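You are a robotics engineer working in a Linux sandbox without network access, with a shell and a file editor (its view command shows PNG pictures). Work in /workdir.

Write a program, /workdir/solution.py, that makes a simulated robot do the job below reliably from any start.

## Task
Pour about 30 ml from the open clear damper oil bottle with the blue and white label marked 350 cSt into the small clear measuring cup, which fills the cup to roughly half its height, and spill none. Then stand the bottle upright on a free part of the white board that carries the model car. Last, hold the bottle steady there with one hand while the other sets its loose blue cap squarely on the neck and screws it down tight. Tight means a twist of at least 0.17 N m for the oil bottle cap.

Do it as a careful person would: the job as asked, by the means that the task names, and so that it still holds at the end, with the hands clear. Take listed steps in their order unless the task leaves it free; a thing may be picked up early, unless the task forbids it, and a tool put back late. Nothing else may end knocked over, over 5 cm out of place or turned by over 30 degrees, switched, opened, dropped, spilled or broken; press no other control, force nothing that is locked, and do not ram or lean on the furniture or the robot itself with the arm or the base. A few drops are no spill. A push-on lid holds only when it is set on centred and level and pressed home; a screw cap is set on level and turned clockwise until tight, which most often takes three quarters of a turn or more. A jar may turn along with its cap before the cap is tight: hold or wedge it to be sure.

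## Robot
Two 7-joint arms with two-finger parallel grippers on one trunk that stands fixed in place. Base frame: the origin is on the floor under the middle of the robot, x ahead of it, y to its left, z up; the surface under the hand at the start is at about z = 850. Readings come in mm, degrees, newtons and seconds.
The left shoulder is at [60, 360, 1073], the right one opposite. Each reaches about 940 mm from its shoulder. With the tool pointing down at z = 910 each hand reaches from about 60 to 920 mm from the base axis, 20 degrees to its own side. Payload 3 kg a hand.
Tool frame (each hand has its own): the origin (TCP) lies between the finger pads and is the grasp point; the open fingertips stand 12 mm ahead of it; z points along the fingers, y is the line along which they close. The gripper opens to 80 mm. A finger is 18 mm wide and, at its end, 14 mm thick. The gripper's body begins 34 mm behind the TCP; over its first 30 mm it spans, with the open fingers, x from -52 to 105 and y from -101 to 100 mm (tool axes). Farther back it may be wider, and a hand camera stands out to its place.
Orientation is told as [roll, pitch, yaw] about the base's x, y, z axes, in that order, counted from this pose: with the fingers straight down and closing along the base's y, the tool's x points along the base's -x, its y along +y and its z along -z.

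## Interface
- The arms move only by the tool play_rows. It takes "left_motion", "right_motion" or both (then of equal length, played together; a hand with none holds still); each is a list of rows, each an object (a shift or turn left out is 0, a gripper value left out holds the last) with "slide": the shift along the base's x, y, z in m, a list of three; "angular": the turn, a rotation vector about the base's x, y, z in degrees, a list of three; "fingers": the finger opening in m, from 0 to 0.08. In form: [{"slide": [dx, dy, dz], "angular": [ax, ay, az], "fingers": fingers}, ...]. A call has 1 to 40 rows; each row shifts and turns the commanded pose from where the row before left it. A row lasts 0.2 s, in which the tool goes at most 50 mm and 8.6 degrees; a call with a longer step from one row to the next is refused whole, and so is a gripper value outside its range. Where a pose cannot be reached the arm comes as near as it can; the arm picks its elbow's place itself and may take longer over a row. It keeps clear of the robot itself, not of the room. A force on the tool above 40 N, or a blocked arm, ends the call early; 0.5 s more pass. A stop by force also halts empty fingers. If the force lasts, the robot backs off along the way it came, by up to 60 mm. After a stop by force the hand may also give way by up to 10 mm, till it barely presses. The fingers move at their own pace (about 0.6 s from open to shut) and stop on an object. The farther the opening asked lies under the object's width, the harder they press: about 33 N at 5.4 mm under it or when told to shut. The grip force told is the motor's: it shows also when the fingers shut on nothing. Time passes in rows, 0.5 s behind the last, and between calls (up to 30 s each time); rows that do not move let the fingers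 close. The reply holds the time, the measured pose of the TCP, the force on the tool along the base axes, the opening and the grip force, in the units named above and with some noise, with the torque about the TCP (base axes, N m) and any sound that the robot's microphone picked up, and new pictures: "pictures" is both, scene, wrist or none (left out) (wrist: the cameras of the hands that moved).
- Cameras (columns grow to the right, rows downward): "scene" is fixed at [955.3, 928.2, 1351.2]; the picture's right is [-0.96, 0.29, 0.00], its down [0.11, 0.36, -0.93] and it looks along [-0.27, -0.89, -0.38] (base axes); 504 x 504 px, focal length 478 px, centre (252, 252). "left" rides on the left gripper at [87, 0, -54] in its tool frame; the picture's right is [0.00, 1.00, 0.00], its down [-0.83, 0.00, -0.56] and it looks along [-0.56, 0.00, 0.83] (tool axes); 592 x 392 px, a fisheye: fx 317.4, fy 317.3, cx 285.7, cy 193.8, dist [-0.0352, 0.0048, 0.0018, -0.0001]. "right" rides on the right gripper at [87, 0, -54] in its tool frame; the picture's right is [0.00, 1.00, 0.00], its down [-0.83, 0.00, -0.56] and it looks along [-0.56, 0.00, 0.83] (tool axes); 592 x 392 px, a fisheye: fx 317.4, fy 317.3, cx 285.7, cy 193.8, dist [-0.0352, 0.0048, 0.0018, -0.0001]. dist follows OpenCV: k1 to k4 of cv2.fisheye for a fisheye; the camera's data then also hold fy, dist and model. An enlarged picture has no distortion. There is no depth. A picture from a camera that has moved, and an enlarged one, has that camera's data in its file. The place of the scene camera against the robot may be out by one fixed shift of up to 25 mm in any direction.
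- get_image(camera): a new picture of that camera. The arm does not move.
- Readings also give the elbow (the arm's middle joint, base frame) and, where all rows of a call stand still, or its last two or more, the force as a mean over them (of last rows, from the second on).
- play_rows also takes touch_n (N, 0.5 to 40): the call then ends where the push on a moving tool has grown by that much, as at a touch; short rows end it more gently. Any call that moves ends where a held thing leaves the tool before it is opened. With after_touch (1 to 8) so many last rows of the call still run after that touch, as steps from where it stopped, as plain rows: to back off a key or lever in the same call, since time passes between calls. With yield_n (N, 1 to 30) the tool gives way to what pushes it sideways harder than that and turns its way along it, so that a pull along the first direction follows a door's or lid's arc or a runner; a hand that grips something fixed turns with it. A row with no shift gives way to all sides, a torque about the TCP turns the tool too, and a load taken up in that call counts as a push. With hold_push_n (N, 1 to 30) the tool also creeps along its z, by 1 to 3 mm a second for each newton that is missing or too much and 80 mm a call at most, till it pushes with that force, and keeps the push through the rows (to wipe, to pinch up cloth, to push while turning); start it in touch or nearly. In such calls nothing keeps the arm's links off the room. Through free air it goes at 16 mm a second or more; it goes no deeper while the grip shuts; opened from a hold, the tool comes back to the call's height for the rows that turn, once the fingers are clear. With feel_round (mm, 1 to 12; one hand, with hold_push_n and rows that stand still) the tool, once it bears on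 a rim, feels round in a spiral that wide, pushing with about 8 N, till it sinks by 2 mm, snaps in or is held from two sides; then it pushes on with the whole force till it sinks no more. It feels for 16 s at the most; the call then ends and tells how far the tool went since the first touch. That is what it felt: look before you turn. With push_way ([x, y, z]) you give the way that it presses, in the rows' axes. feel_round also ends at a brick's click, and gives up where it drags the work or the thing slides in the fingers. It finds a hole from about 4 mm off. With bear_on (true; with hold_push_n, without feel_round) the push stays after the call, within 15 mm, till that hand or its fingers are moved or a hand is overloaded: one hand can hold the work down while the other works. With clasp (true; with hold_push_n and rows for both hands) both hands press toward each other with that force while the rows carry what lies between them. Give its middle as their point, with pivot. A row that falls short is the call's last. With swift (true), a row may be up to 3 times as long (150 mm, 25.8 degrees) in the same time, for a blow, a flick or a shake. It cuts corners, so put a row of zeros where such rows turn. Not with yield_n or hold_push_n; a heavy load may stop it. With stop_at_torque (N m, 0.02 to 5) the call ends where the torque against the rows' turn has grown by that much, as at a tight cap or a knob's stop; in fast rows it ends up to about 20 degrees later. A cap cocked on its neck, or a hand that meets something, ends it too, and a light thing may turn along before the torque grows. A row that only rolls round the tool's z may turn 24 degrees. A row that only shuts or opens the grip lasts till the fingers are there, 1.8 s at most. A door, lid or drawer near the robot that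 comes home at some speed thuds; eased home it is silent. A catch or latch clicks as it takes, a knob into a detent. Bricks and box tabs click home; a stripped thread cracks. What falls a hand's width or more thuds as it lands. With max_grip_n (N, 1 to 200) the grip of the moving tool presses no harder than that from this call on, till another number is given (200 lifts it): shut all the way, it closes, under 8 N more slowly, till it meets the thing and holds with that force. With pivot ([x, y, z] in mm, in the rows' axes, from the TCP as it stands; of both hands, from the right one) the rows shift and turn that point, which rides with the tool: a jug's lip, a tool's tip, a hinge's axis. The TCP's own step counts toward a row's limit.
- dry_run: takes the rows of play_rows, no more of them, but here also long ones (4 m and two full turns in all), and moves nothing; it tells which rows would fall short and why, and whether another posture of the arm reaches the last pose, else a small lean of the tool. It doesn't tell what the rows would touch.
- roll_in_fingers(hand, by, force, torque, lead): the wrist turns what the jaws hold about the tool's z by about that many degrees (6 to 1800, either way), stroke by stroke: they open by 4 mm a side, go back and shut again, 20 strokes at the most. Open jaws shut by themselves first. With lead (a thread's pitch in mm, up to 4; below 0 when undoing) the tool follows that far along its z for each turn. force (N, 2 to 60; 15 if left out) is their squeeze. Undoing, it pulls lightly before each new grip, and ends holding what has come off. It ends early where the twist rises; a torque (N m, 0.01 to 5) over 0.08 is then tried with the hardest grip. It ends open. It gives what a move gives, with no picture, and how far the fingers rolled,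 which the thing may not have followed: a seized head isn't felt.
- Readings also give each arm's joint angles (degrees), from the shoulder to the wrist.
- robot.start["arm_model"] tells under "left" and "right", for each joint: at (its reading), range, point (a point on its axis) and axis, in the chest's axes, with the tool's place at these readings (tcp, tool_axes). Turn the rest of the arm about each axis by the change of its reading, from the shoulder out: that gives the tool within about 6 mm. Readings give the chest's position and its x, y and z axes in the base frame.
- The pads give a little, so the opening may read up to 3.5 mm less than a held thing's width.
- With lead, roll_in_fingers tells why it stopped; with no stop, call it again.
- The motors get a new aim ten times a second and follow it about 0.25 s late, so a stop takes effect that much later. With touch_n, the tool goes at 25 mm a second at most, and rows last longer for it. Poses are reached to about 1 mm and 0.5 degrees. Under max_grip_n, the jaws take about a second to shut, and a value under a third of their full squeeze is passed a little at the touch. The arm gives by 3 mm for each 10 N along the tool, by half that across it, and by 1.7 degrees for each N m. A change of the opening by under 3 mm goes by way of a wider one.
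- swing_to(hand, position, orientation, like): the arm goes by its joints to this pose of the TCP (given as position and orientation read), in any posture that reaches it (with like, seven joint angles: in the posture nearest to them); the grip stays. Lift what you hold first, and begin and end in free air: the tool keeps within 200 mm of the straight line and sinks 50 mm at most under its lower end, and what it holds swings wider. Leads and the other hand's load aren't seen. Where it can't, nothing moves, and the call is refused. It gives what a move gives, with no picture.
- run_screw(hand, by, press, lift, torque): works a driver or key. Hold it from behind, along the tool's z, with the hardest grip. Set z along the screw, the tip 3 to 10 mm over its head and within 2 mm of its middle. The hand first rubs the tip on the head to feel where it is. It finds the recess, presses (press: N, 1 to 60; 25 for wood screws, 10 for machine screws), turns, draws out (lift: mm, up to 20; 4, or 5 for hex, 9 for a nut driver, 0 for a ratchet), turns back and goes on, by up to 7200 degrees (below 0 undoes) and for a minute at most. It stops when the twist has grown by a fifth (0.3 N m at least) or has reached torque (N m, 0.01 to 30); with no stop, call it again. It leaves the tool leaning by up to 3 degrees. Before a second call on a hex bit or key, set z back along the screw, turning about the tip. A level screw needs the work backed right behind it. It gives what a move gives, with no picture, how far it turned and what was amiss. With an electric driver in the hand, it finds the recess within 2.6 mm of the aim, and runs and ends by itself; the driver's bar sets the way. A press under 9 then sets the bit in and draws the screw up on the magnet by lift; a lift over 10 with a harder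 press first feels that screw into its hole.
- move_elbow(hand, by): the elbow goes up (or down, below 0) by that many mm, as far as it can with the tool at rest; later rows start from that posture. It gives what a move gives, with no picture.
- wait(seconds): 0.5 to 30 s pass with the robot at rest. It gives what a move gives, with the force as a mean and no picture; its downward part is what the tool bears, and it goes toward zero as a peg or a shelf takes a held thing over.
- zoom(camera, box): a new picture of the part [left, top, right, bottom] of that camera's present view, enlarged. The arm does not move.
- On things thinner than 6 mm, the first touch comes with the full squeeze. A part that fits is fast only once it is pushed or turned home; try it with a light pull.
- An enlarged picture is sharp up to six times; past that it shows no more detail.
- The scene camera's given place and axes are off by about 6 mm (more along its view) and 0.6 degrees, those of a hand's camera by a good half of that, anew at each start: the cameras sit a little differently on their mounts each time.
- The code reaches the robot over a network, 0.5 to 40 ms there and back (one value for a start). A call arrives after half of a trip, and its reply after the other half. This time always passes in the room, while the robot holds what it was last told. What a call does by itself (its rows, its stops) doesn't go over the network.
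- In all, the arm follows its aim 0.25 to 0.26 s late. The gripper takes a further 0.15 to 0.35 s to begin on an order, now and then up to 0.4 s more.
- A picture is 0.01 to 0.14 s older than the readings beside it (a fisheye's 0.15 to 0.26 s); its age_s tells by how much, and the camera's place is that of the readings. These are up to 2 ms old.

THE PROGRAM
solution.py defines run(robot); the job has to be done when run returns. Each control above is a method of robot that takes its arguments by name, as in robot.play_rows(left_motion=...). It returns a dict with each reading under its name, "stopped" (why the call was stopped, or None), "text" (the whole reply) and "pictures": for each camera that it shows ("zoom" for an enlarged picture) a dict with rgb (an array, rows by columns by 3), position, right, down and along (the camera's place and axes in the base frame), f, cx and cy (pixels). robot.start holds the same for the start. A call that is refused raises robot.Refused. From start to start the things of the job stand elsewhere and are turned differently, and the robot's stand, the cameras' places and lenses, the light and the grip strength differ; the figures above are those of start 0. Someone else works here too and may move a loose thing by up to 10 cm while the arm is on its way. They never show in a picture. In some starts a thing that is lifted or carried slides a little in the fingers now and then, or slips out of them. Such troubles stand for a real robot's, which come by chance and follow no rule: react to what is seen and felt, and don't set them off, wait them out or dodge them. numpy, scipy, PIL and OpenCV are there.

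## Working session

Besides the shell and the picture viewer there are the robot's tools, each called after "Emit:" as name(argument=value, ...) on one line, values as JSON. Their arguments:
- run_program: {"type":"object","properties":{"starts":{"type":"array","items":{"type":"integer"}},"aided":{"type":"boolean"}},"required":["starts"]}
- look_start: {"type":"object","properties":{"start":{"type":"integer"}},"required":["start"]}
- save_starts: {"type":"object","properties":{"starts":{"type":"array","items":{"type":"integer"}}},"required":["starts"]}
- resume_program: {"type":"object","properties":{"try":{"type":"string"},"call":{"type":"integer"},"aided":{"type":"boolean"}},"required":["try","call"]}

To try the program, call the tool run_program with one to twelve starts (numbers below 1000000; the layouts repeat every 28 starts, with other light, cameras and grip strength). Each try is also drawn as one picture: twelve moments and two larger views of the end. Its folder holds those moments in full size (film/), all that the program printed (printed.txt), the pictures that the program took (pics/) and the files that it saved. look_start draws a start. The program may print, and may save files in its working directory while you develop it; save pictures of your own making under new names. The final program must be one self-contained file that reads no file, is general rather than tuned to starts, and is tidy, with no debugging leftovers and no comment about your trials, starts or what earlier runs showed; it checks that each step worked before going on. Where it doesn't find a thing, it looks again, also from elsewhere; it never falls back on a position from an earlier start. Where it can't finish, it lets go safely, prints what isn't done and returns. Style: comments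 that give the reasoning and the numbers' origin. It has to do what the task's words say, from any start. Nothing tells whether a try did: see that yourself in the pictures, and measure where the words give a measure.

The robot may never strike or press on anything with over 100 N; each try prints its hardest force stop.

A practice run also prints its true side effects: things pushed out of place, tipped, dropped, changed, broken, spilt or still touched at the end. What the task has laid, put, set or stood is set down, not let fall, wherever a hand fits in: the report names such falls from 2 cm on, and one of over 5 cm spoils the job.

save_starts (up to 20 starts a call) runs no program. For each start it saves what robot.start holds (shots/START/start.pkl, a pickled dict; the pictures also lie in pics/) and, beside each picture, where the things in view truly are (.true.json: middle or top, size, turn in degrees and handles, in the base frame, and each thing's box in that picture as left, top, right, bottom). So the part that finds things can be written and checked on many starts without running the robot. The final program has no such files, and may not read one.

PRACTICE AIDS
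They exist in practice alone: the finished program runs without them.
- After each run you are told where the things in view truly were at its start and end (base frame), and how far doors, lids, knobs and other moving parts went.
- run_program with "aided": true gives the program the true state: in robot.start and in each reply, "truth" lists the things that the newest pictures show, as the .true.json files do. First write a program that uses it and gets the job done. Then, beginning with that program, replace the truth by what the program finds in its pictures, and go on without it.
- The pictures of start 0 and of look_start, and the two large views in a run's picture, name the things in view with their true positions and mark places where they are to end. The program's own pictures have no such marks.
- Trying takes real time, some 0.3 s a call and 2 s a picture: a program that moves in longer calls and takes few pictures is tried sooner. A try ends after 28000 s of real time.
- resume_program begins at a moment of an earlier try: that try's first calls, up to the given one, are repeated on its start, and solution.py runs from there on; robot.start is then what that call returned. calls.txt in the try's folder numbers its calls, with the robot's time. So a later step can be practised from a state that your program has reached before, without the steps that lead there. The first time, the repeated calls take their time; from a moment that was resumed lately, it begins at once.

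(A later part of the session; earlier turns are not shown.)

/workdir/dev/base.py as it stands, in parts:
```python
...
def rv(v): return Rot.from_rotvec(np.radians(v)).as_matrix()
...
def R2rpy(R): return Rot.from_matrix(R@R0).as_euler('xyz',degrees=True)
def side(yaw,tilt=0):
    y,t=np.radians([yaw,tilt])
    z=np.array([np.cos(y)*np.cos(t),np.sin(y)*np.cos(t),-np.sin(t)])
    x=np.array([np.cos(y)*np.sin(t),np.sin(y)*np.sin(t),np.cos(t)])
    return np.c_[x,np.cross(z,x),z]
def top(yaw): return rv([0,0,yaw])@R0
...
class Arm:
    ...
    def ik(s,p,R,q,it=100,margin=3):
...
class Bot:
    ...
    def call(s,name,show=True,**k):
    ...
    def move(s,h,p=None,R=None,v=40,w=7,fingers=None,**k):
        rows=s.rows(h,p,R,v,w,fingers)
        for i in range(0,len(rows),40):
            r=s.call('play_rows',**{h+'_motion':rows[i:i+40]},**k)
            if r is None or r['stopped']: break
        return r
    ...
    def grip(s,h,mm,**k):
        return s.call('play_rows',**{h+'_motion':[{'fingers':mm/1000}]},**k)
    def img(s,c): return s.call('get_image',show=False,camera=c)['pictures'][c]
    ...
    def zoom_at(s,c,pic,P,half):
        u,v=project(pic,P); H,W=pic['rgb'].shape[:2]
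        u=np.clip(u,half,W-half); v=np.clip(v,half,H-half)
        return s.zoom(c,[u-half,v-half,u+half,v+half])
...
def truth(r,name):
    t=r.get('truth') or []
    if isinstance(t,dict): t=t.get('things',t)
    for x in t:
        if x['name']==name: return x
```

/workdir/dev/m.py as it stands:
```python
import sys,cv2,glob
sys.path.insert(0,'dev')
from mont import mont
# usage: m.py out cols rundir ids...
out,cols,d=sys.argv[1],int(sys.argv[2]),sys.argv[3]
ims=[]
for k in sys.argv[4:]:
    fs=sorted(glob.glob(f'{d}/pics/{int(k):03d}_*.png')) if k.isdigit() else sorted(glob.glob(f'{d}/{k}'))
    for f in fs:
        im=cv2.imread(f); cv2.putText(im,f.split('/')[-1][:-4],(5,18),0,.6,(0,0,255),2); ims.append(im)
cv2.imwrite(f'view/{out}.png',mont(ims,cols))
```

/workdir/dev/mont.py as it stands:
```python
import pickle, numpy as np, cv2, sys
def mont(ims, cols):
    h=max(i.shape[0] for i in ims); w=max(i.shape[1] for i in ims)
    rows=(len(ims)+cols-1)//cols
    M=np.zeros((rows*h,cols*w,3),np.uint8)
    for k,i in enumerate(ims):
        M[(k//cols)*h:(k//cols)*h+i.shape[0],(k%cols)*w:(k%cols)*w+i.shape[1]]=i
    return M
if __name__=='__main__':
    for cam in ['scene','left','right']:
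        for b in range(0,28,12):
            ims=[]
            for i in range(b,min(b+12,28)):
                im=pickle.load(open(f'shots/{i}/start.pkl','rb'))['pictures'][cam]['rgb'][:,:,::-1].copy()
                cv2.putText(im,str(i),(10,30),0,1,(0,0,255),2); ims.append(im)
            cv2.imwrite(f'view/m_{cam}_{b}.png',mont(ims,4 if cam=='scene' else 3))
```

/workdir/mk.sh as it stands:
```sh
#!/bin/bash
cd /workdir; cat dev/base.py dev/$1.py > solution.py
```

View /workdir/view/a.png

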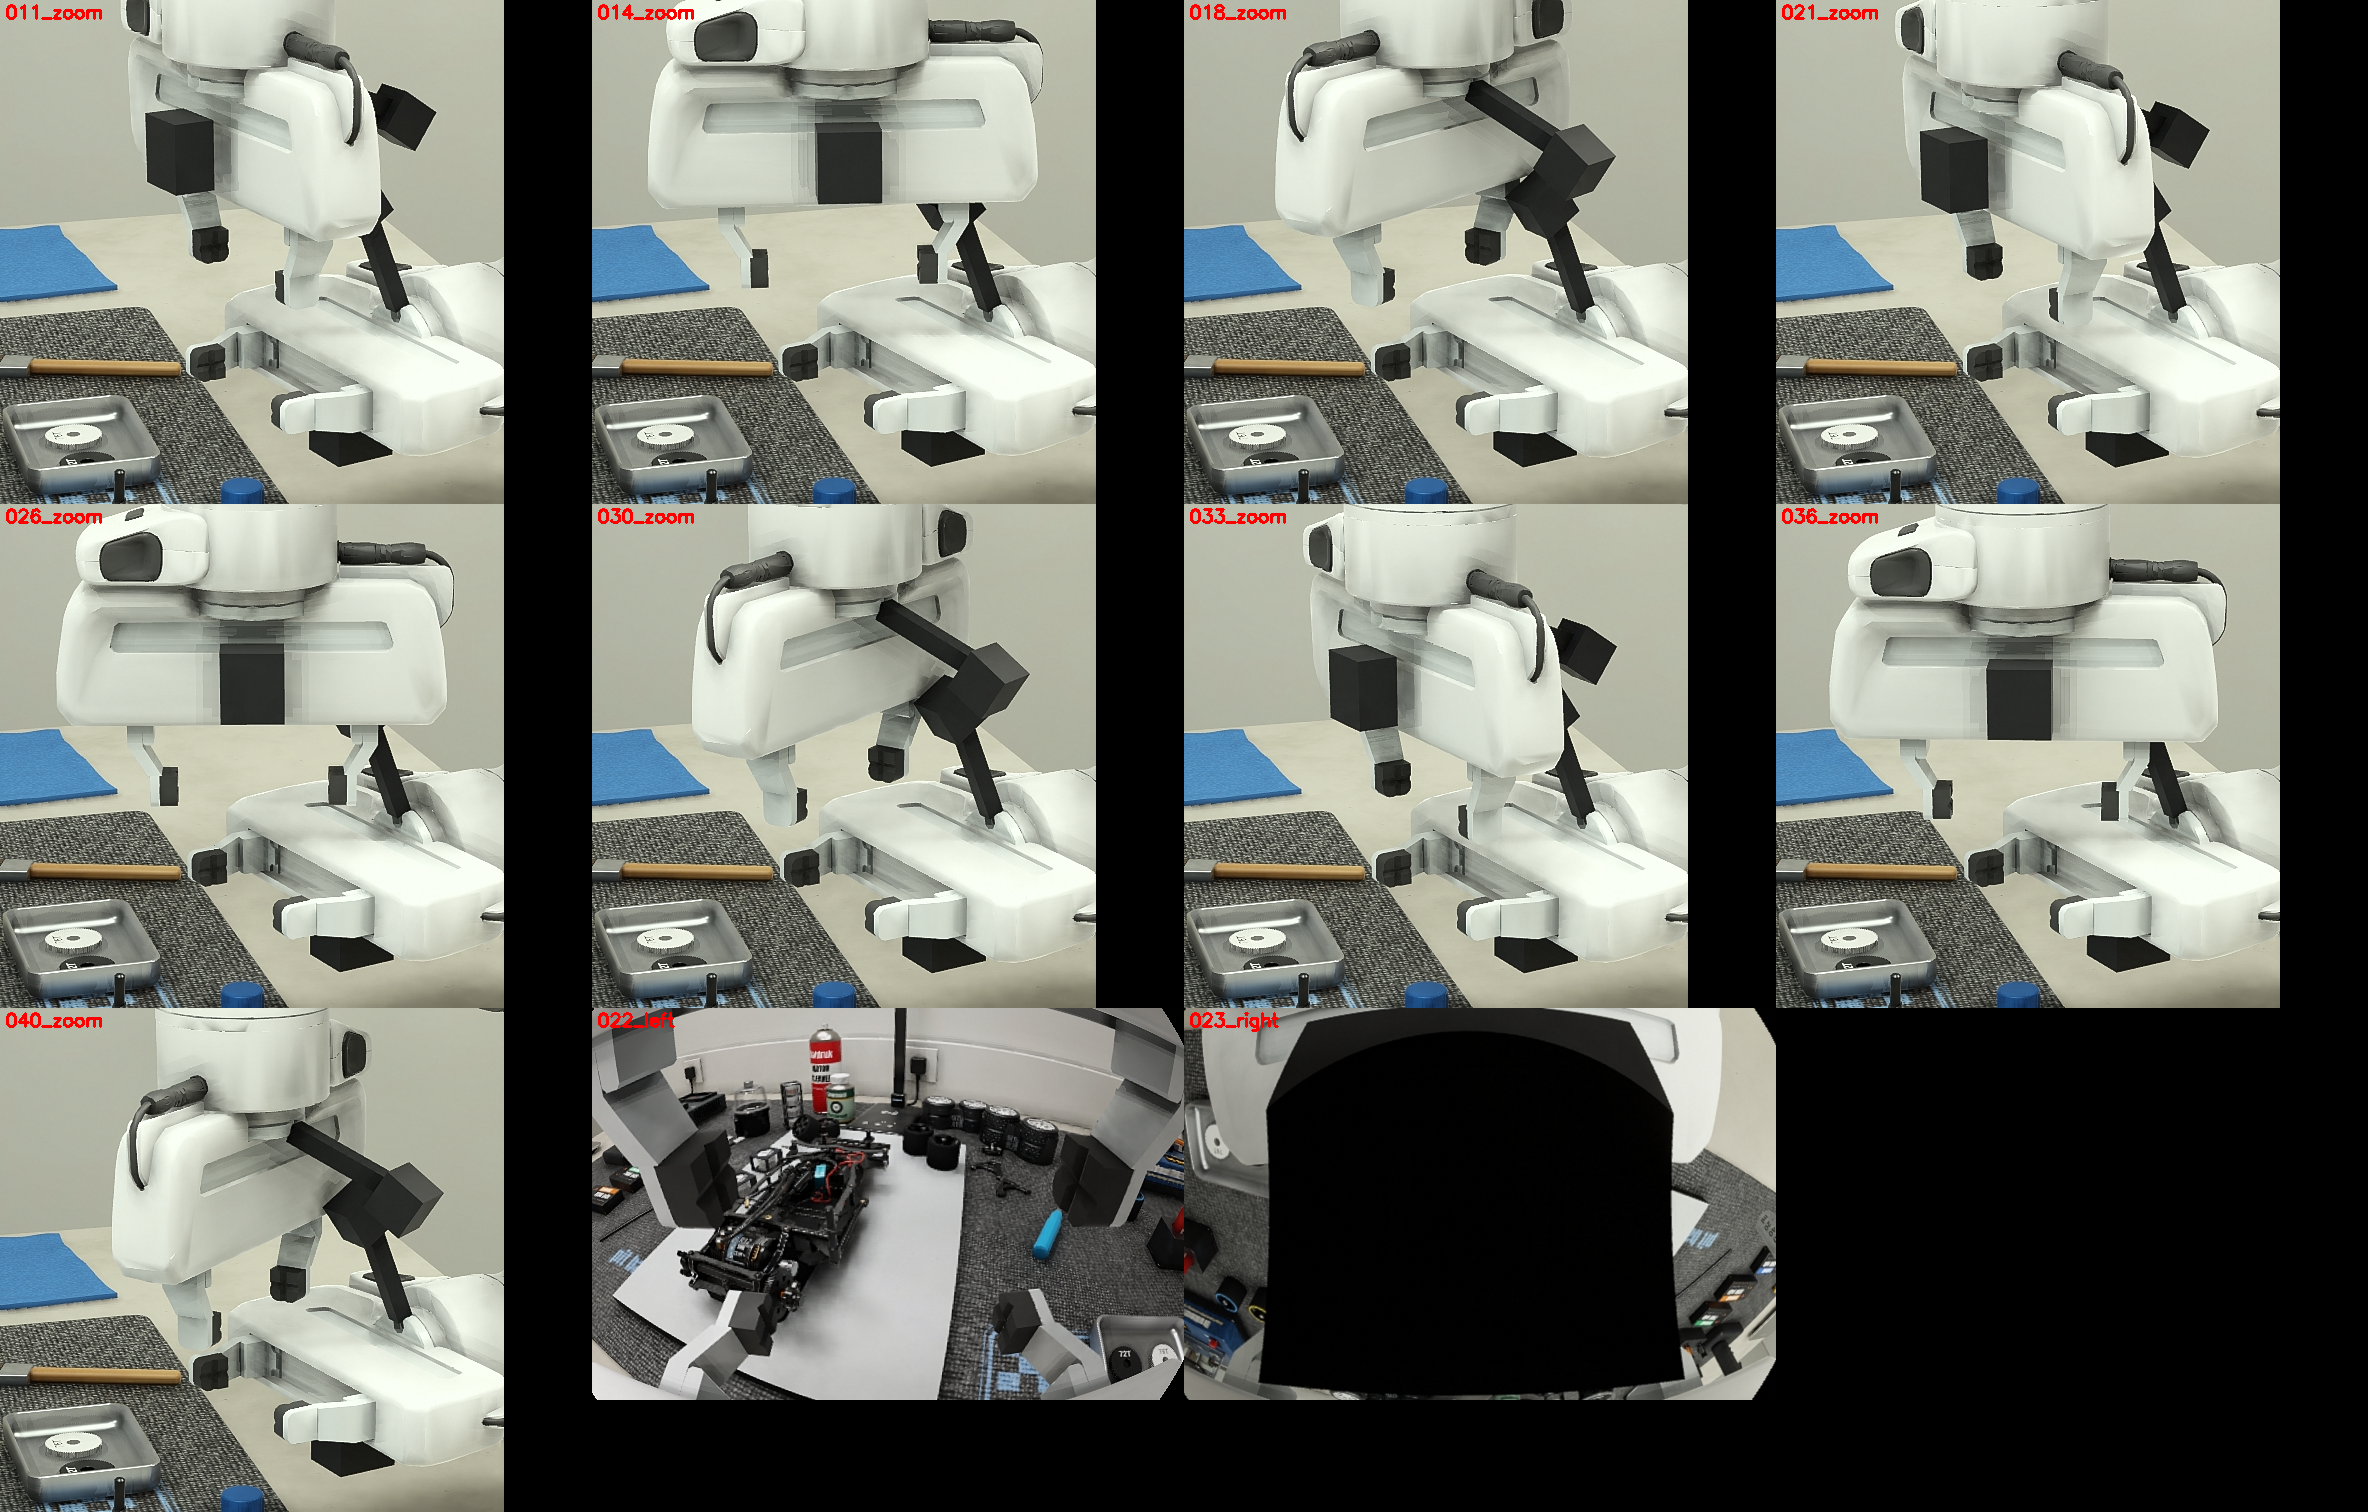

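```bash
cd /workdir; python3 - <<'E'
import json,glob
T={}
for f in glob.glob('shots/3/pics/*.true.json')+glob.glob('shots/5/pics/*.true.json')+glob.glob('shots/8/pics/*.true.json')+glob.glob('shots/25/pics/*.true.json')+glob.glob('shots/24/pics/*.true.json'):
    for t in json.load(open(f))['things']: T[(t['name'],tuple(t['centre']))]=t
for k in sorted(T): print(k,T[k].get('size'),T[k].get('foot_top_z'))
E
cat >> dev/base.py <<'E'
def settle(b,h,p=None,R=None,tol=0.5,n=4):
    if p is None: p=b.cmd[h][0].copy()
    if R is None: R=b.cmd[h][1].copy()
    for i in range(n):
        pm,Rm=b.pose(h); e=p-pm; a=Rot.from_matrix(R@Rm.T).as_rotvec(degrees=True)
        print('   settle',e,a)
        if np.linalg.norm(e)<tol and np.linalg.norm(a)<.3: break
        b.call('play_rows',show=False,**{h+'_motion':[{'slide':(e/2000).tolist(),'angular':(a/2).tolist()}]*2+[{}]})
def lookat(pos,target,up=(0,0,1)):
    """tool pose whose camera is at pos and looks at target, picture upright"""
    al=np.array(target,float)-pos; al/=np.linalg.norm(al)
    ri=np.cross(al,up); ri/=np.linalg.norm(ri); dn=np.cross(al,ri)
    C=np.c_[[0,1,0],[-.8275,0,-.5615],[-.5615,0,.8275]]
    R=np.c_[ri,dn,al]@C.T
    R=Rot.from_matrix(R).as_matrix()
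    return np.array(pos)-R@np.array([87,0,-54]),R
E
cat > dev/e3.py <<'E'
def run(robot):
    b=Bot(robot)
    L=Arm(robot.start,'left'); Rr=Arm(robot.start,'right')
    bot=np.array([539,-17,850.]); cup=np.array([693,359,853.]); sc=robot.start['pictures']['scene']
    b.move('right',[500,-450,1200],top(0))
    psi=30; R=side(psi,4); d=side(psi)[:,2]; h=60
    G=bot+[0,0,h]
    P=G-70*d+[0,0,120]
    q,ok=L.ik(P,R,[60,20,0,130,-110,70,-30]); print(q,ok)
    b.call('swing_to',hand='left',position=P.tolist(),orientation=R2rpy(R).tolist(),like=q.tolist())
    b.move('left',G-70*d+[0,0,10],v=20)
    settle(b,'left')
    p=b.img('left'); b.zoom_at('left',p,G,120)
    b.move('left',G,v=10,touch_n=5); print(b.cmd['left'][0])
    settle(b,'left',G)
    b.img('left'); b.zoom_at('scene',sc,G+[-60,0,0],60)
    b.grip('left',0)
    b.call('wait',seconds=2)
    p=b.img('left'); b.zoom_at('left',p,G+[0,0,35],100)
    b.move('left',G+[0,0,120],v=20)
    r=b.call('wait',seconds=2)
    r=b.call('get_image',camera='left'); print(truth(r,'damper oil bottle'))
    # lip in tool frame
    lip=R.T@(np.array([0,0,110-h])+10*d)
    ax=side(psi)[:,1]*-1
    def pose(t,dz,back=4):
        Rt=rv(np.cross([0,0,1],d)*t)@R
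        return cup+[0,0,58+dz]-back*d-Rt@lip,Rt
    b.move('left',*pose(0,160),v=25)
    b.move('left',*pose(30,90),v=20,w=3)
    b.move('left',*pose(55,30),v=15,w=3)
    settle(b,'left')
    P,Rl=lookat(np.array([600,-60,1000.]),cup+[0,0,30])
    print(P,R2rpy(Rl))
    q,ok=Rr.ik(P,Rl,[0,20,0,120,-90,70,0]); print(q,ok)
    b.call('swing_to',hand='right',position=P.tolist(),orientation=R2rpy(Rl).tolist(),like=q.tolist())
    pr=b.img('right')
    for t in [60,64,68,71,74,77,80]:
        b.move('left',*pose(t,22),v=5,w=1)
        b.zoom_at('right',pr,cup+[0,0,50],50)
        r=b.call('wait',seconds=3)
        r=b.call('get_image',camera='left'); print(t,r['truth'][:3]); p=r['pictures']['left']
        b.zoom_at('left',p,cup+[0,0,30],110)
        b.zoom_at('right',pr,cup+[0,0,50],50)
        b.zoom_at('scene',sc,cup+[0,0,50],42)
E
./mk.sh e3
```

```text
('battery pack', (700.0, 470.0, 862.0)) [93.0, 47.0, 18.0] [853.0, 871.0]
('car stand', (790.0, 56.0, 877.0)) [75.0, 186.0, 20.0] [867.0, 887.0]
('cleaning swab', (765.0, 302.0, 855.0)) [133.0, 14.0, 4.0] [853.0, 857.0]
('damper oil bottle', (404.0, 42.0, 905.0)) [37.0, 37.0, 110.0] [850.0, 960.0]
('damper oil bottle', (417.0, 188.0, 905.0)) [37.0, 37.0, 110.0] [850.0, 960.0]
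('damper oil bottle', (473.0, -45.0, 905.0)) [37.0, 37.0, 110.0] [850.0, 960.0]
('damper oil bottle', (532.0, 174.0, 905.0)) [37.0, 37.0, 110.0] [850.0, 960.0]
('damper oil bottle', (542.0, 214.0, 905.0)) [37.0, 37.0, 110.0] [850.0, 960.0]
('hex driver', (865.0, -376.0, 938.0)) [18.0, 18.0, 162.0] [857.0, 1019.0]
('measuring cup', (628.0, 373.0, 882.0)) [48.0, 47.0, 58.0] [853.0, 911.0]
('measuring cup', (640.0, 337.0, 882.0)) [48.0, 47.0, 58.0] [853.0, 911.0]
('measuring cup', (641.0, 339.0, 882.0)) [48.0, 47.0, 58.0] [853.0, 911.0]
('measuring cup', (648.0, 236.0, 882.0)) [48.0, 47.0, 58.0] [853.0, 911.0]
('measuring cup', (660.0, 360.0, 882.0)) [48.0, 47.0, 58.0] [853.0, 911.0]
('minus battery lead', (801.0, 69.0, 903.0)) None None
('model car chassis', (823.0, 50.0, 918.0)) [138.0, 277.0, 71.0] [883.0, 953.0]
('nut driver', (906.0, -216.0, 862.0)) [18.0, 18.0, 162.0] [851.0, 873.0]
('oil bottle cap', (630.0, -170.0, 861.0)) [26.0, 26.0, 16.0] [853.0, 869.0]
('parts tray', (710.0, -280.0, 863.0)) [120.0, 85.0, 20.0] [853.0, 873.0]
('pinion gear', (721.0, 17.0, 907.0)) None None
('plus battery lead', (803.0, 78.0, 914.0)) None None
('plus battery plug', (772.0, 85.0, 913.0)) [6.0, 6.0, 11.0] [908.0, 918.0]
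('rear axle', (699.0, 42.0, 904.0)) None None
('set-up board', (858.0, 50.0, 860.0)) [295.0, 419.0, 14.0] [853.0, 867.0]
('spur gear', (710.0, -304.0, 859.0)) [36.0, 36.0, 4.0] [857.0, 861.0]
('spur gear', (710.0, -254.0, 859.0)) [34.0, 34.0, 4.0] [857.0, 861.0]
('tie rod', (868.0, 71.0, 916.0)) None None
('tie rod', (884.0, 33.0, 914.0)) None None
('wheel hub', (699.0, 4.0, 904.0)) None None
```

Emit:
run_program(starts=[0], aided=true)

```text
start 0: the program ran to its end; ended at 80 s after 81 calls; force stops 1, the hardest at 40 N; side effects: oil tipped; oil is still touched; picture: runs/006_start0/film.png
truly, at the start (base frame, mm): damper oil bottle middle [539.0, -17.0, 905.0], turned -8.0 degrees; measuring cup middle [693.0, 359.0, 882.0], turned -15.0 degrees; set-up board middle [908.0, 50.0, 860.0], turned -90.0 degrees; oil bottle cap middle [680.0, -170.0, 861.0], turned -90.0 degrees; wheel hub middle [749.0, 4.0, 904.0], turned to 0.0 degrees (shut 0.0, open 360.0); spur gear middle [760.0, -254.0, 859.0], turned -90.0 degrees; rear axle middle [749.0, 42.0, 904.0], turned to 0.0 degrees (shut 0.0, open 360.0); parts tray middle [760.0, -280.0, 863.0], turned -90.0 degrees; spur gear middle [760.0, -304.0, 859.0], turned -90.0 degrees
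truly, at the end (base frame, mm): damper oil bottle middle [638.0, 328.0, 933.0], turned -48.0 degrees; measuring cup middle [693.0, 359.0, 882.0], turned -15.0 degrees; set-up board middle [908.0, 50.0, 860.0], turned -90.0 degrees; oil bottle cap middle [680.0, -170.0, 861.0], turned -90.0 degrees; battery pack middle [750.0, 470.0, 862.0], turned -83.0 degrees; cleaning swab middle [815.0, 302.0, 855.0], turned -22.0 degrees; battery pack middle [818.0, 425.0, 862.0], turned -86.0 degrees; parts tray middle [760.0, -280.0, 863.0], turned -90.0 degrees; spur gear middle [760.0, -304.0, 859.0], turned -90.0 degrees; rear axle middle [749.0, 42.0, 904.0], turned to 0.0 degrees (shut 0.0, open 360.0); battery pack middle [885.0, 420.0, 862.0], turned -93.0 degrees; gear grease lid middle [892.0, 156.0, 884.0], turned -87.0 degrees; gear grease jar middle [892.0, 156.0, 877.0], turned -87.0 degrees; jar holder middle [892.0, 156.0, 879.0], turned -108.0 degrees; damper cap middle [950.0, 397.0, 911.0], turned -90.0 degrees; car stand middle [840.0, 56.0, 877.0], turned -90.0 degrees
truly, parts that move: wheel hub turns from 0 (shut) to 360 (open) degrees: 0 at the start, 0 to 0 on the way, 0 at the end; rear axle turns from 0 (shut) to 360 (open) degrees: 0 at the start, 0 to 0 on the way, 0 at the end; pinion gear turns from 0 (shut) to 360 (open) degrees: -0 at the start, -0 to -0 on the way, -0 at the end; tie rod turns from -15 (shut) to 15 (open) degrees: 0 at the start, 0 to 0 on the way, 0 at the end; tie rod turns from -15 (shut) to 15 (open) degrees: 0 at the start, 0 to 0 on the way, 0 at the end; tie rod turns from -15 (shut) to 15 (open) degrees: -0 at the start, -0 to -0 on the way, -0 at the end; lap timer reset key slides from 0 (shut) to 1 (open) mm: -0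 at the start, -0 to -0 on the way, -0 at the end; transmitter steering wheel turns from 0 (shut) to 35 (open) degrees: 0 at the start, 0 to 0 on the way, 0 at the end
ar: 1, the hardest at 40 N']
63 wait right t 69.8 [597.4, -140.0, 890.6] [33.4, 21.6, -2.6] q [-25.2, 32.9, 41.2, 114.3, 21.6, 51.9, 6.8] F [0.7, -0.9, -0.2] T [-0.06, 0.04, -0.01] o 79.8 0.1 STOP None
     ['stops so far: 1, the hardest at 40 N']
64 get_image taken
74 [{'name': 'damper oil bottle', 'centre': [638.0, 328.0, 926.0], 'size': [37.0, 37.0, 110.0], 'yaw': -43.0, 'tilt': 72, 'foot_top_z': [885.0, 968.0]}, {'name': 'measuring cup', 'centre': [693.0, 359.0, 882.0], 'size': [48.0, 47.0, 58.0], 'yaw': -15.0, 'tilt': 0, 'foot_top_z': [853.0, 911.0]}, {'name': 'set-up board', 'centre': [908.0, 50.0, 860.0], 'size': [295.0, 419.0, 14.0], 'yaw': -90.0, 'tilt': 0, 'foot_top_z': [853.0, 867.0]}]
68 play_rows left t 71.2 [645.5, 332.9, 932.4] [-0.1, 8.7, -149.9] q [1.5, 14.1, 1.8, 124.3, -9.3, 34.7, -139.4] F [0.5, -0.3, 0.1] T [0.01, 0.01, 0.05] o 35.4 31.0 STOP None
     ['stops so far: 1, the hardest at 40 N']
70 wait right t 74.8 [597.4, -140.0, 890.6] [33.4, 21.6, -2.6] q [-25.2, 32.9, 41.2, 114.3, 21.7, 51.9, 6.8] F [-0.4, -0.4, 0.0] T [0.0, 0.05, -0.04] o 79.8 0.1 STOP None
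     ['stops so far: 1, the hardest at 40 N']
71 get_image taken
77 [{'name': 'damper oil bottle', 'centre': [638.0, 329.0, 930.0], 'size': [37.0, 37.0, 110.0], 'yaw': -46.0, 'tilt': 76, 'foot_top_z': [891.0, 969.0]}, {'name': 'measuring cup', 'centre': [693.0, 359.0, 882.0], 'size': [48.0, 47.0, 58.0], 'yaw': -15.0, 'tilt': 0, 'foot_top_z': [853.0, 911.0]}, {'name': 'set-up board', 'centre': [908.0, 50.0, 860.0], 'size': [295.0, 419.0, 14.0], 'yaw': -90.0, 'tilt': 0, 'foot_top_z': [853.0, 867.0]}]
75 play_rows left t 76.3 [645.5, 332.3, 934.9] [-0.2, 5.9, -149.9] q [0.6, 14.5, 2.7, 122.5, -6.6, 38.4, -141.8] F [-0.2, 0.3, -1.6] T [0.0, 0.0, -0.01] o 35.4 32.0 STOP None
     ['stops so far: 1, the hardest at 40 N']
77 wait right t 79.9 [597.4, -140.0, 890.6] [33.4, 21.6, -2.6] q [-25.2, 32.9, 41.2, 114.3, 21.6, 51.9, 6.8] F [-0.5, -0.9, 0.8] T [-0.06, 0.02, -0.04] o 79.8 0.0 STOP None
     ['stops so far: 1, the hardest at 40 N']
78 get_image taken
80 [{'name': 'damper oil bottle', 'centre': [638.0, 328.0, 933.0], 'size': [37.0, 37.0, 110.0], 'yaw': -48.0, 'tilt': 78, 'foot_top_z': [896.0, 969.0]}, {'name': 'measuring cup', 'centre': [693.0, 359.0, 882.0], 'size': [48.0, 47.0, 58.0], 'yaw': -15.0, 'tilt': 0, 'foot_top_z': [853.0, 911.0]}, {'name': 'set-up board', 'centre': [908.0, 50.0, 860.0], 'size': [295.0, 419.0, 14.0], 'yaw': -90.0, 'tilt': 0, 'foot_top_z': [853.0, 867.0]}]
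```

```bash
cd /workdir; grep -v "stops so far" runs/006_start0/printed.txt | cut -c1-420 | head -60; ls runs/006_start0/pics/*.png | xargs -n1 basename | tr '\n' ' '
```

```text
1 play_rows right t 1.9 [497.2, -450.5, 1200.6] [0.2, 0.0, 0.1] q [1.8, -21.1, -11.4, 121.3, -4.0, 79.5, -8.2] F [-0.6, 0.2, -0.6] T [-0.02, 0.01, -0.03] o 79.8 0.1 STOP None
[ 63.7  20.9   1.6 116.9 -83.9  90.9 -42. ] True
2 swing_to left t 4.7 [478.3, -52.0, 1029.8] [-0.8, 86.0, -150.7] q [62.6, 21.0, 2.8, 116.7, -84.0, 91.4, -42.0] F [0.4, -0.2, 0.1] T [0.03, -0.02, -0.03] o 80.1 0.0 STOP None
3 play_rows left t 6.5 [477.9, -51.6, 920.7] [0.6, 86.1, -149.2] q [62.5, 34.1, 2.8, 113.5, -84.5, 90.7, -32.2] F [-0.6, -0.3, -0.3] T [0.0, -0.02, 0.02] o 80.1 0.0 STOP None
   settle [ 0.5 -0.4 -0.7] [-0.   0.1 -0.2]
   settle [-1.   0.1 -0.2] [0.  0.  0.3]
   settle [ 0.6 -0.5  0.8] [ 0.   0.  -0.1]
   settle [-0.2  0.7  0.9] [-0.  -0.  -0.1]
10 play_rows left t 14.6 [538.8, -15.0, 908.8] [0.1, 86.0, -149.8] q [57.8, 35.2, -0.7, 113.5, -90.0, 84.8, -31.4] F [-0.1, 0.8, -0.1] T [0.01, -0.03, 0.03] o 80.1 0.1 STOP None
[539. -17. 910.]
   settle [ 0.2 -2.   1.2] [-0.   0.1 -0.2]
   settle [ 0.3  1.8 -0.9] [0.  0.1 0.2]
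   settle [-0.1 -1.8 -0.9] [-0.1 -0.3  0. ]
   settle [-0.4  1.4  0.9] [-0.1 -0.2  0. ]
17 play_rows left t 20.9 [538.9, -17.1, 910.1] [2.1, 86.1, -148.0] q [57.9, 35.2, -0.7, 113.4, -90.1, 84.9, -31.4] F [-0.4, 0.2, 0.4] T [0.04, 0.0, 0.01] o 35.9 32.8 STOP None
18 wait right t 23.4 [497.4, -450.6, 1200.4] [0.0, 0.0, 0.0] q [1.8, -21.1, -11.3, 121.3, -4.1, 79.5, -8.0] F [0.3, 0.7, 0.0] T [-0.01, -0.01, -0.02] o 79.8 0.3 STOP None
21 play_rows left t 25.3 [540.8, -16.7, 1028.9] [1.7, 86.1, -148.4] q [57.5, 20.9, -0.5, 117.1, -89.5, 84.9, -42.0] F [0.3, -0.1, -1.2] T [-0.02, 0.01, 0.01] o 35.9 32.5 STOP None
22 wait right t 27.8 [497.5, -450.6, 1200.4] [0.0, 0.0, 0.0] q [1.8, -21.1, -11.3, 121.3, -4.1, 79.5, -8.0] F [-0.3, 0.3, 0.5] T [-0.01, 0.02, -0.03] o 79.8 0.0 STOP None
23 get_image taken
{'name': 'damper oil bottle', 'centre': [541.0, -17.0, 1023.0], 'size': [37.0, 37.0, 110.0], 'yaw': -8.0, 'tilt': 0, 'foot_top_z': [968.0, 1078.0]}
24 play_rows left t 31.6 [680.0, 351.7, 1021.6] [1.9, 86.1, -148.2] q [30.4, 10.5, -21.0, 132.7, -130.7, 56.3, -24.6] F [0.1, -0.7, -0.5] T [0.0, 0.01, 0.0] o 35.3 32.5 STOP None
25 play_rows left t 34.4 [659.2, 340.9, 961.8] [0.3, 56.0, -149.5] q [25.3, 11.4, -21.9, 129.0, -108.5, 26.3, -45.0] F [-0.6, -0.1, -0.5] T [-0.01, -0.03, -0.02] o 35.5 32.2 STOP None
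26 play_rows left t 36.7 [647.7, 335.4, 920.5] [-0.1, 31.1, -149.9] q [18.0, 14.6, -17.8, 131.0, -55.0, 14.0, -96.6] F [0.8, -0.5, -0.8] T [0.0, 0.03, -0.02] o 35.4 31.3 STOP None
   settle [ 1.4 -1.7  0. ] [-0.1  0.  -0.2]
   settle [-0.6  0.5  0.5] [-0.2  0.1 -0.1]
   settle [-0.1  0.3  0.1] [ 0.3 -0.   0.4]
   settle [-0.6  0.4 -0.4] [-0.3 -0.4 -0.2]
[617.2  17.4 935.2] [-180.    71.1   77.5]
[  86.3   85.9  -65.1  117.8 -161.   115.1   71.8] True
31 swing_to right t 43.8 [597.4, -140.0, 890.4] [33.3, 21.8, -2.6] q [-25.1, 33.0, 41.1, 114.2, 21.4, 52.1, 7.1] F [-2.5, -0.9, 3.4] T [-0.13, 0.14, -0.09] o 79.7 0.0 STOP stopped (right hand): the force on the tool passed its limit at 40 N (the readings are from after the stop); the commanded pose is now the measured one
33 play_rows left t 45.6 [646.9, 334.6, 917.1] [0.3, 26.0, -149.9] q [12.7, 14.5, -11.6, 131.2, -41.2, 15.9, -109.9] F [0.6, 1.3, -0.5] T [0.01, -0.03, -0.02] o 35.4 30.9 STOP None
35 wait right t 49.2 [597.4, -140.0, 890.6] [33.4, 21.6, -2.6] q [-25.2, 32.9, 41.2, 114.3, 21.6, 51.9, 6.8] F [-0.6, -0.1, 0.6] T [-0.02, 0.04, -0.02] o 79.8 0.1 STOP None
36 get_image taken
60 [{'name': 'damper oil bottle', 'centre': [641.0, 331.0, 912.0], 'size': [37.0, 37.0, 110.0], 'yaw': -32.0, 'tilt': 58, 'foot_top_z': [861.0, 963.0]}, {'name': 'measuring cup', 'centre': [693.0, 359.0, 882.0], 'size': [48.0, 47.0, 58.0], 'yaw': -15.0, 'tilt': 0, 'foot_top_z': [853.0, 911.0]}, {'name': 'set-up board', 'centre': [908.0, 50.0, 860.0], 'size': [295.0, 419.0, 14.0], 'yaw': -90.0, 'tilt': 0, 'foot_top_z'
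40 play_rows left t 50.9 [646.8, 332.9, 921.4] [0.2, 22.0, -150.0] q [8.9, 13.9, -6.7, 130.5, -31.0, 19.5, -119.5] F [-0.8, -0.5, 0.0] T [0.01, -0.03, -0.03] o 35.4 31.9 STOP None
42 wait right t 54.5 [597.4, -140.0, 890.6] [33.4, 21.6, -2.6] q [-25.2, 32.9, 41.2, 114.3, 21.6, 51.9, 6.8] F [0.1, -1.4, 1.7] T [-0.05, 0.0, -0.02] o 79.8 0.0 STOP None
43 get_image taken
64 [{'name': 'damper oil bottle', 'centre': [640.0, 329.0, 917.0], 'size': [37.0, 37.0, 110.0], 'yaw': -35.0, 'tilt': 62, 'foot_top_z': [868.0, 966.0]}, {'name': 'measuring cup', 'centre': [693.0, 359.0, 882.0], 'size': [48.0, 47.0, 58.0], 'yaw': -15.0, 'tilt': 0, 'foot_top_z': [853.0, 911.0]}, {'name': 'set-up board', 'centre': [908.0, 50.0, 860.0], 'size': [295.0, 419.0, 14.0], 'yaw': -90.0, 'tilt': 0, 'foot_top_z'
47 play_rows left t 56.2 [645.2, 332.9, 925.1] [0.2, 18.0, -149.8] q [6.0, 13.4, -3.1, 129.4, -22.6, 23.6, -127.1] F [0.4, 0.4, -1.5] T [0.03, 0.01, -0.04] o 35.4 31.6 STOP None
49 wait right t 59.8 [597.4, -140.1, 890.6] [33.4, 21.6, -2.6] q [-25.2, 32.9, 41.2, 114.3, 21.6, 51.9, 6.8] F [0.0, -1.0, 0.0] T [-0.04, 0.01, -0.01] o 79.8 0.1 STOP None
50 get_image taken
68 [{'name': 'damper oil bottle', 'centre': [639.0, 329.0, 921.0], 'size': [37.0, 37.0, 110.0], 'yaw': -38.0, 'tilt': 66, 'foot_top_z': [875.0, 967.0]}, {'name': 'measuring cup', 'centre': [693.0, 359.0, 882.0], 'size': [48.0, 47.0, 58.0], 'yaw': -15.0, 'tilt': 0, 'foot_top_z': [853.0, 911.0]}, {'name': 'set-up board', 'centre': [908.0, 50.0, 860.0], 'size': [295.0, 419.0, 14.0], 'yaw': -90.0, 'tilt': 0, 'foot_top_z'
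54 play_rows left t 61.3 [645.9, 332.7, 927.3] [0.0, 14.9, -149.9] q [4.2, 13.6, -1.1, 127.9, -17.5, 27.1, -131.9] F [-0.4, -0.6, -0.6] T [0.01, -0.05, 0.01] o 35.4 31.3 STOP None
56 wait right t 64.9 [597.4, -140.1, 890.6] [33.4, 21.6, -2.6] q [-25.2, 32.9, 41.2, 114.3, 21.6, 51.9, 6.8] F [0.2, 0.0, 0.1] T [-0.04, 0.04, 0.0] o 79.8 0.1 STOP None
57 get_image taken
71 [{'name': 'damper oil bottle', 'centre': [639.0, 329.0, 924.0], 'size': [37.0, 37.0, 110.0], 'yaw': -40.0, 'tilt': 69, 'foot_top_z': [880.0, 968.0]}, {'name': 'measuring cup', 'centre': [693.0, 359.0, 882.0], 'size': [48.0, 47.0, 58.0], 'yaw': -15.0, 'tilt': 0, 'foot_top_z': [853.0, 911.0]}, {'name': 'set-up board', 'centre': [908.0, 50.0, 860.0], 'size': [295.0, 419.0, 14.0], 'yaw': -90.0, 'tilt': 0, 'foot_top_z'
61 play_rows left t 66.3 [645.2, 332.1, 929.6] [-0.1, 12.1, -149.9] q [2.9, 13.7, 0.4, 126.4, -13.5, 30.4, -135.5] F [0.4, 0.0, -0.6] T [-0.02, -0.01, -0.02] o 35.4 31.0 STOP None
63 wait right t 69.8 [597.4, -140.0, 890.6] [33.4, 21.6, -2.6] q [-25.2, 32.9, 41.2, 114.3, 21.6, 51.9, 6.8] F [0.7, -0.9, -0.2] T [-0.06, 0.04, -0.01] o 79.8 0.1 STOP None
64 get_image taken
74 [{'name': 'damper oil bottle', 'centre': [638.0, 328.0, 926.0], 'size': [37.0, 37.0, 110.0], 'yaw': -43.0, 'tilt': 72, 'foot_top_z': [885.0, 968.0]}, {'name': 'measuring cup', 'centre': [693.0, 359.0, 882.0], 'size': [48.0, 47.0, 58.0], 'yaw': -15.0, 'tilt': 0, 'foot_top_z': [853.0, 911.0]}, {'name': 'set-up board', 'centre': [908.0, 50.0, 860.0], 'size': [295.0, 419.0, 14.0], 'yaw': -90.0, 'tilt': 0, 'foot_top_z'
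68 play_rows left t 71.2 [645.5, 332.9, 932.4] [-0.1, 8.7, -149.9] q [1.5, 14.1, 1.8, 124.3, -9.3, 34.7, -139.4] F [0.5, -0.3, 0.1] T [0.01, 0.01, 0.05] o 35.4 31.0 STOP None
70 wait right t 74.8 [597.4, -140.0, 890.6] [33.4, 21.6, -2.6] q [-25.2, 32.9, 41.2, 114.3, 21.7, 51.9, 6.8] F [-0.4, -0.4, 0.0] T [0.0, 0.05, -0.04] o 79.8 0.1 STOP None
71 get_image taken
77 [{'name': 'damper oil bottle', 'centre': [638.0, 329.0, 930.0], 'size': [37.0, 37.0, 110.0], 'yaw': -46.0, 'tilt': 76, 'foot_top_z': [891.0, 969.0]}, {'name': 'measuring cup', 'centre': [693.0, 359.0, 882.0], 'size': [48.0, 47.0, 58.0], 'yaw': -15.0, 'tilt': 0, 'foot_top_z': [853.0, 911.0]}, {'name': 'set-up board', 'centre': [908.0, 50.0, 860.0], 'size': [295.0, 419.0, 14.0], 'yaw': -90.0, 'tilt': 0, 'foot_top_z'
75 play_rows left t 76.3 [645.5, 332.3, 934.9] [-0.2, 5.9, -149.9] q [0.6, 14.5, 2.7, 122.5, -6.6, 38.4, -141.8] F [-0.2, 0.3, -1.6] T [0.0, 0.0, -0.01] o 35.4 32.0 STOP None
77 wait right t 79.9 [597.4, -140.0, 890.6] [33.4, 21.6, -2.6] q [-25.2, 32.9, 41.2, 114.3, 21.6, 51.9, 6.8] F [-0.5, -0.9, 0.8] T [-0.06, 0.02, -0.04] o 79.8 0.0 STOP None
78 get_image taken
80 [{'name': 'damper oil bottle', 'centre': [638.0, 328.0, 933.0], 'size': [37.0, 37.0, 110.0], 'yaw': -48.0, 'tilt': 78, 'foot_top_z': [896.0, 969.0]}, {'name': 'measuring cup', 'centre': [693.0, 359.0, 882.0], 'size': [48.0, 47.0, 58.0], 'yaw': -15.0, 'tilt': 0, 'foot_top_z': [853.0, 911.0]}, {'name': 'set-up board', 'centre': [908.0, 50.0, 860.0], 'size': [295.0, 419.0, 14.0], 'yaw': -90.0, 'tilt': 0, 'foot_top_z'
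000_left.png 000_right.png 000_scene.png 009_left.png 010_zoom.png 017_left.png 018_zoom.png 022_left.png 023_zoom.png 027_left.png 038_right.png 041_zoom.png 043_left.png 044_zoom.png 045_zoom.png 046_zoom.png 049_zoom.png 051_left.png 052_zoom.png 053_zoom.png 054_zoom.png 057_zoom.png 059_left.png 060_zoom.png 061_zoom.png 062_zoom.png 065_zoom.png 067_left.png 068_zoom.png 069_zoom.png 070_zoom.png 072_zoom.png 075_left.png 076_zoom.png 077_zoom.png 078_zoom.png 080_zoom.png 082_left.png 083_zoom.png 084_zoom.png 086_zoom.png 088_zoom.png 090_left.png 092_zoom.png 093_zoom.png 094_zoom.png 
```

```bash
cd /workdir; python3 dev/m.py a 4 runs/006_start0 17 18 22 23 43 46 60 62 68 70 76 78 84 88 92 94
```

```text
(no output)
```

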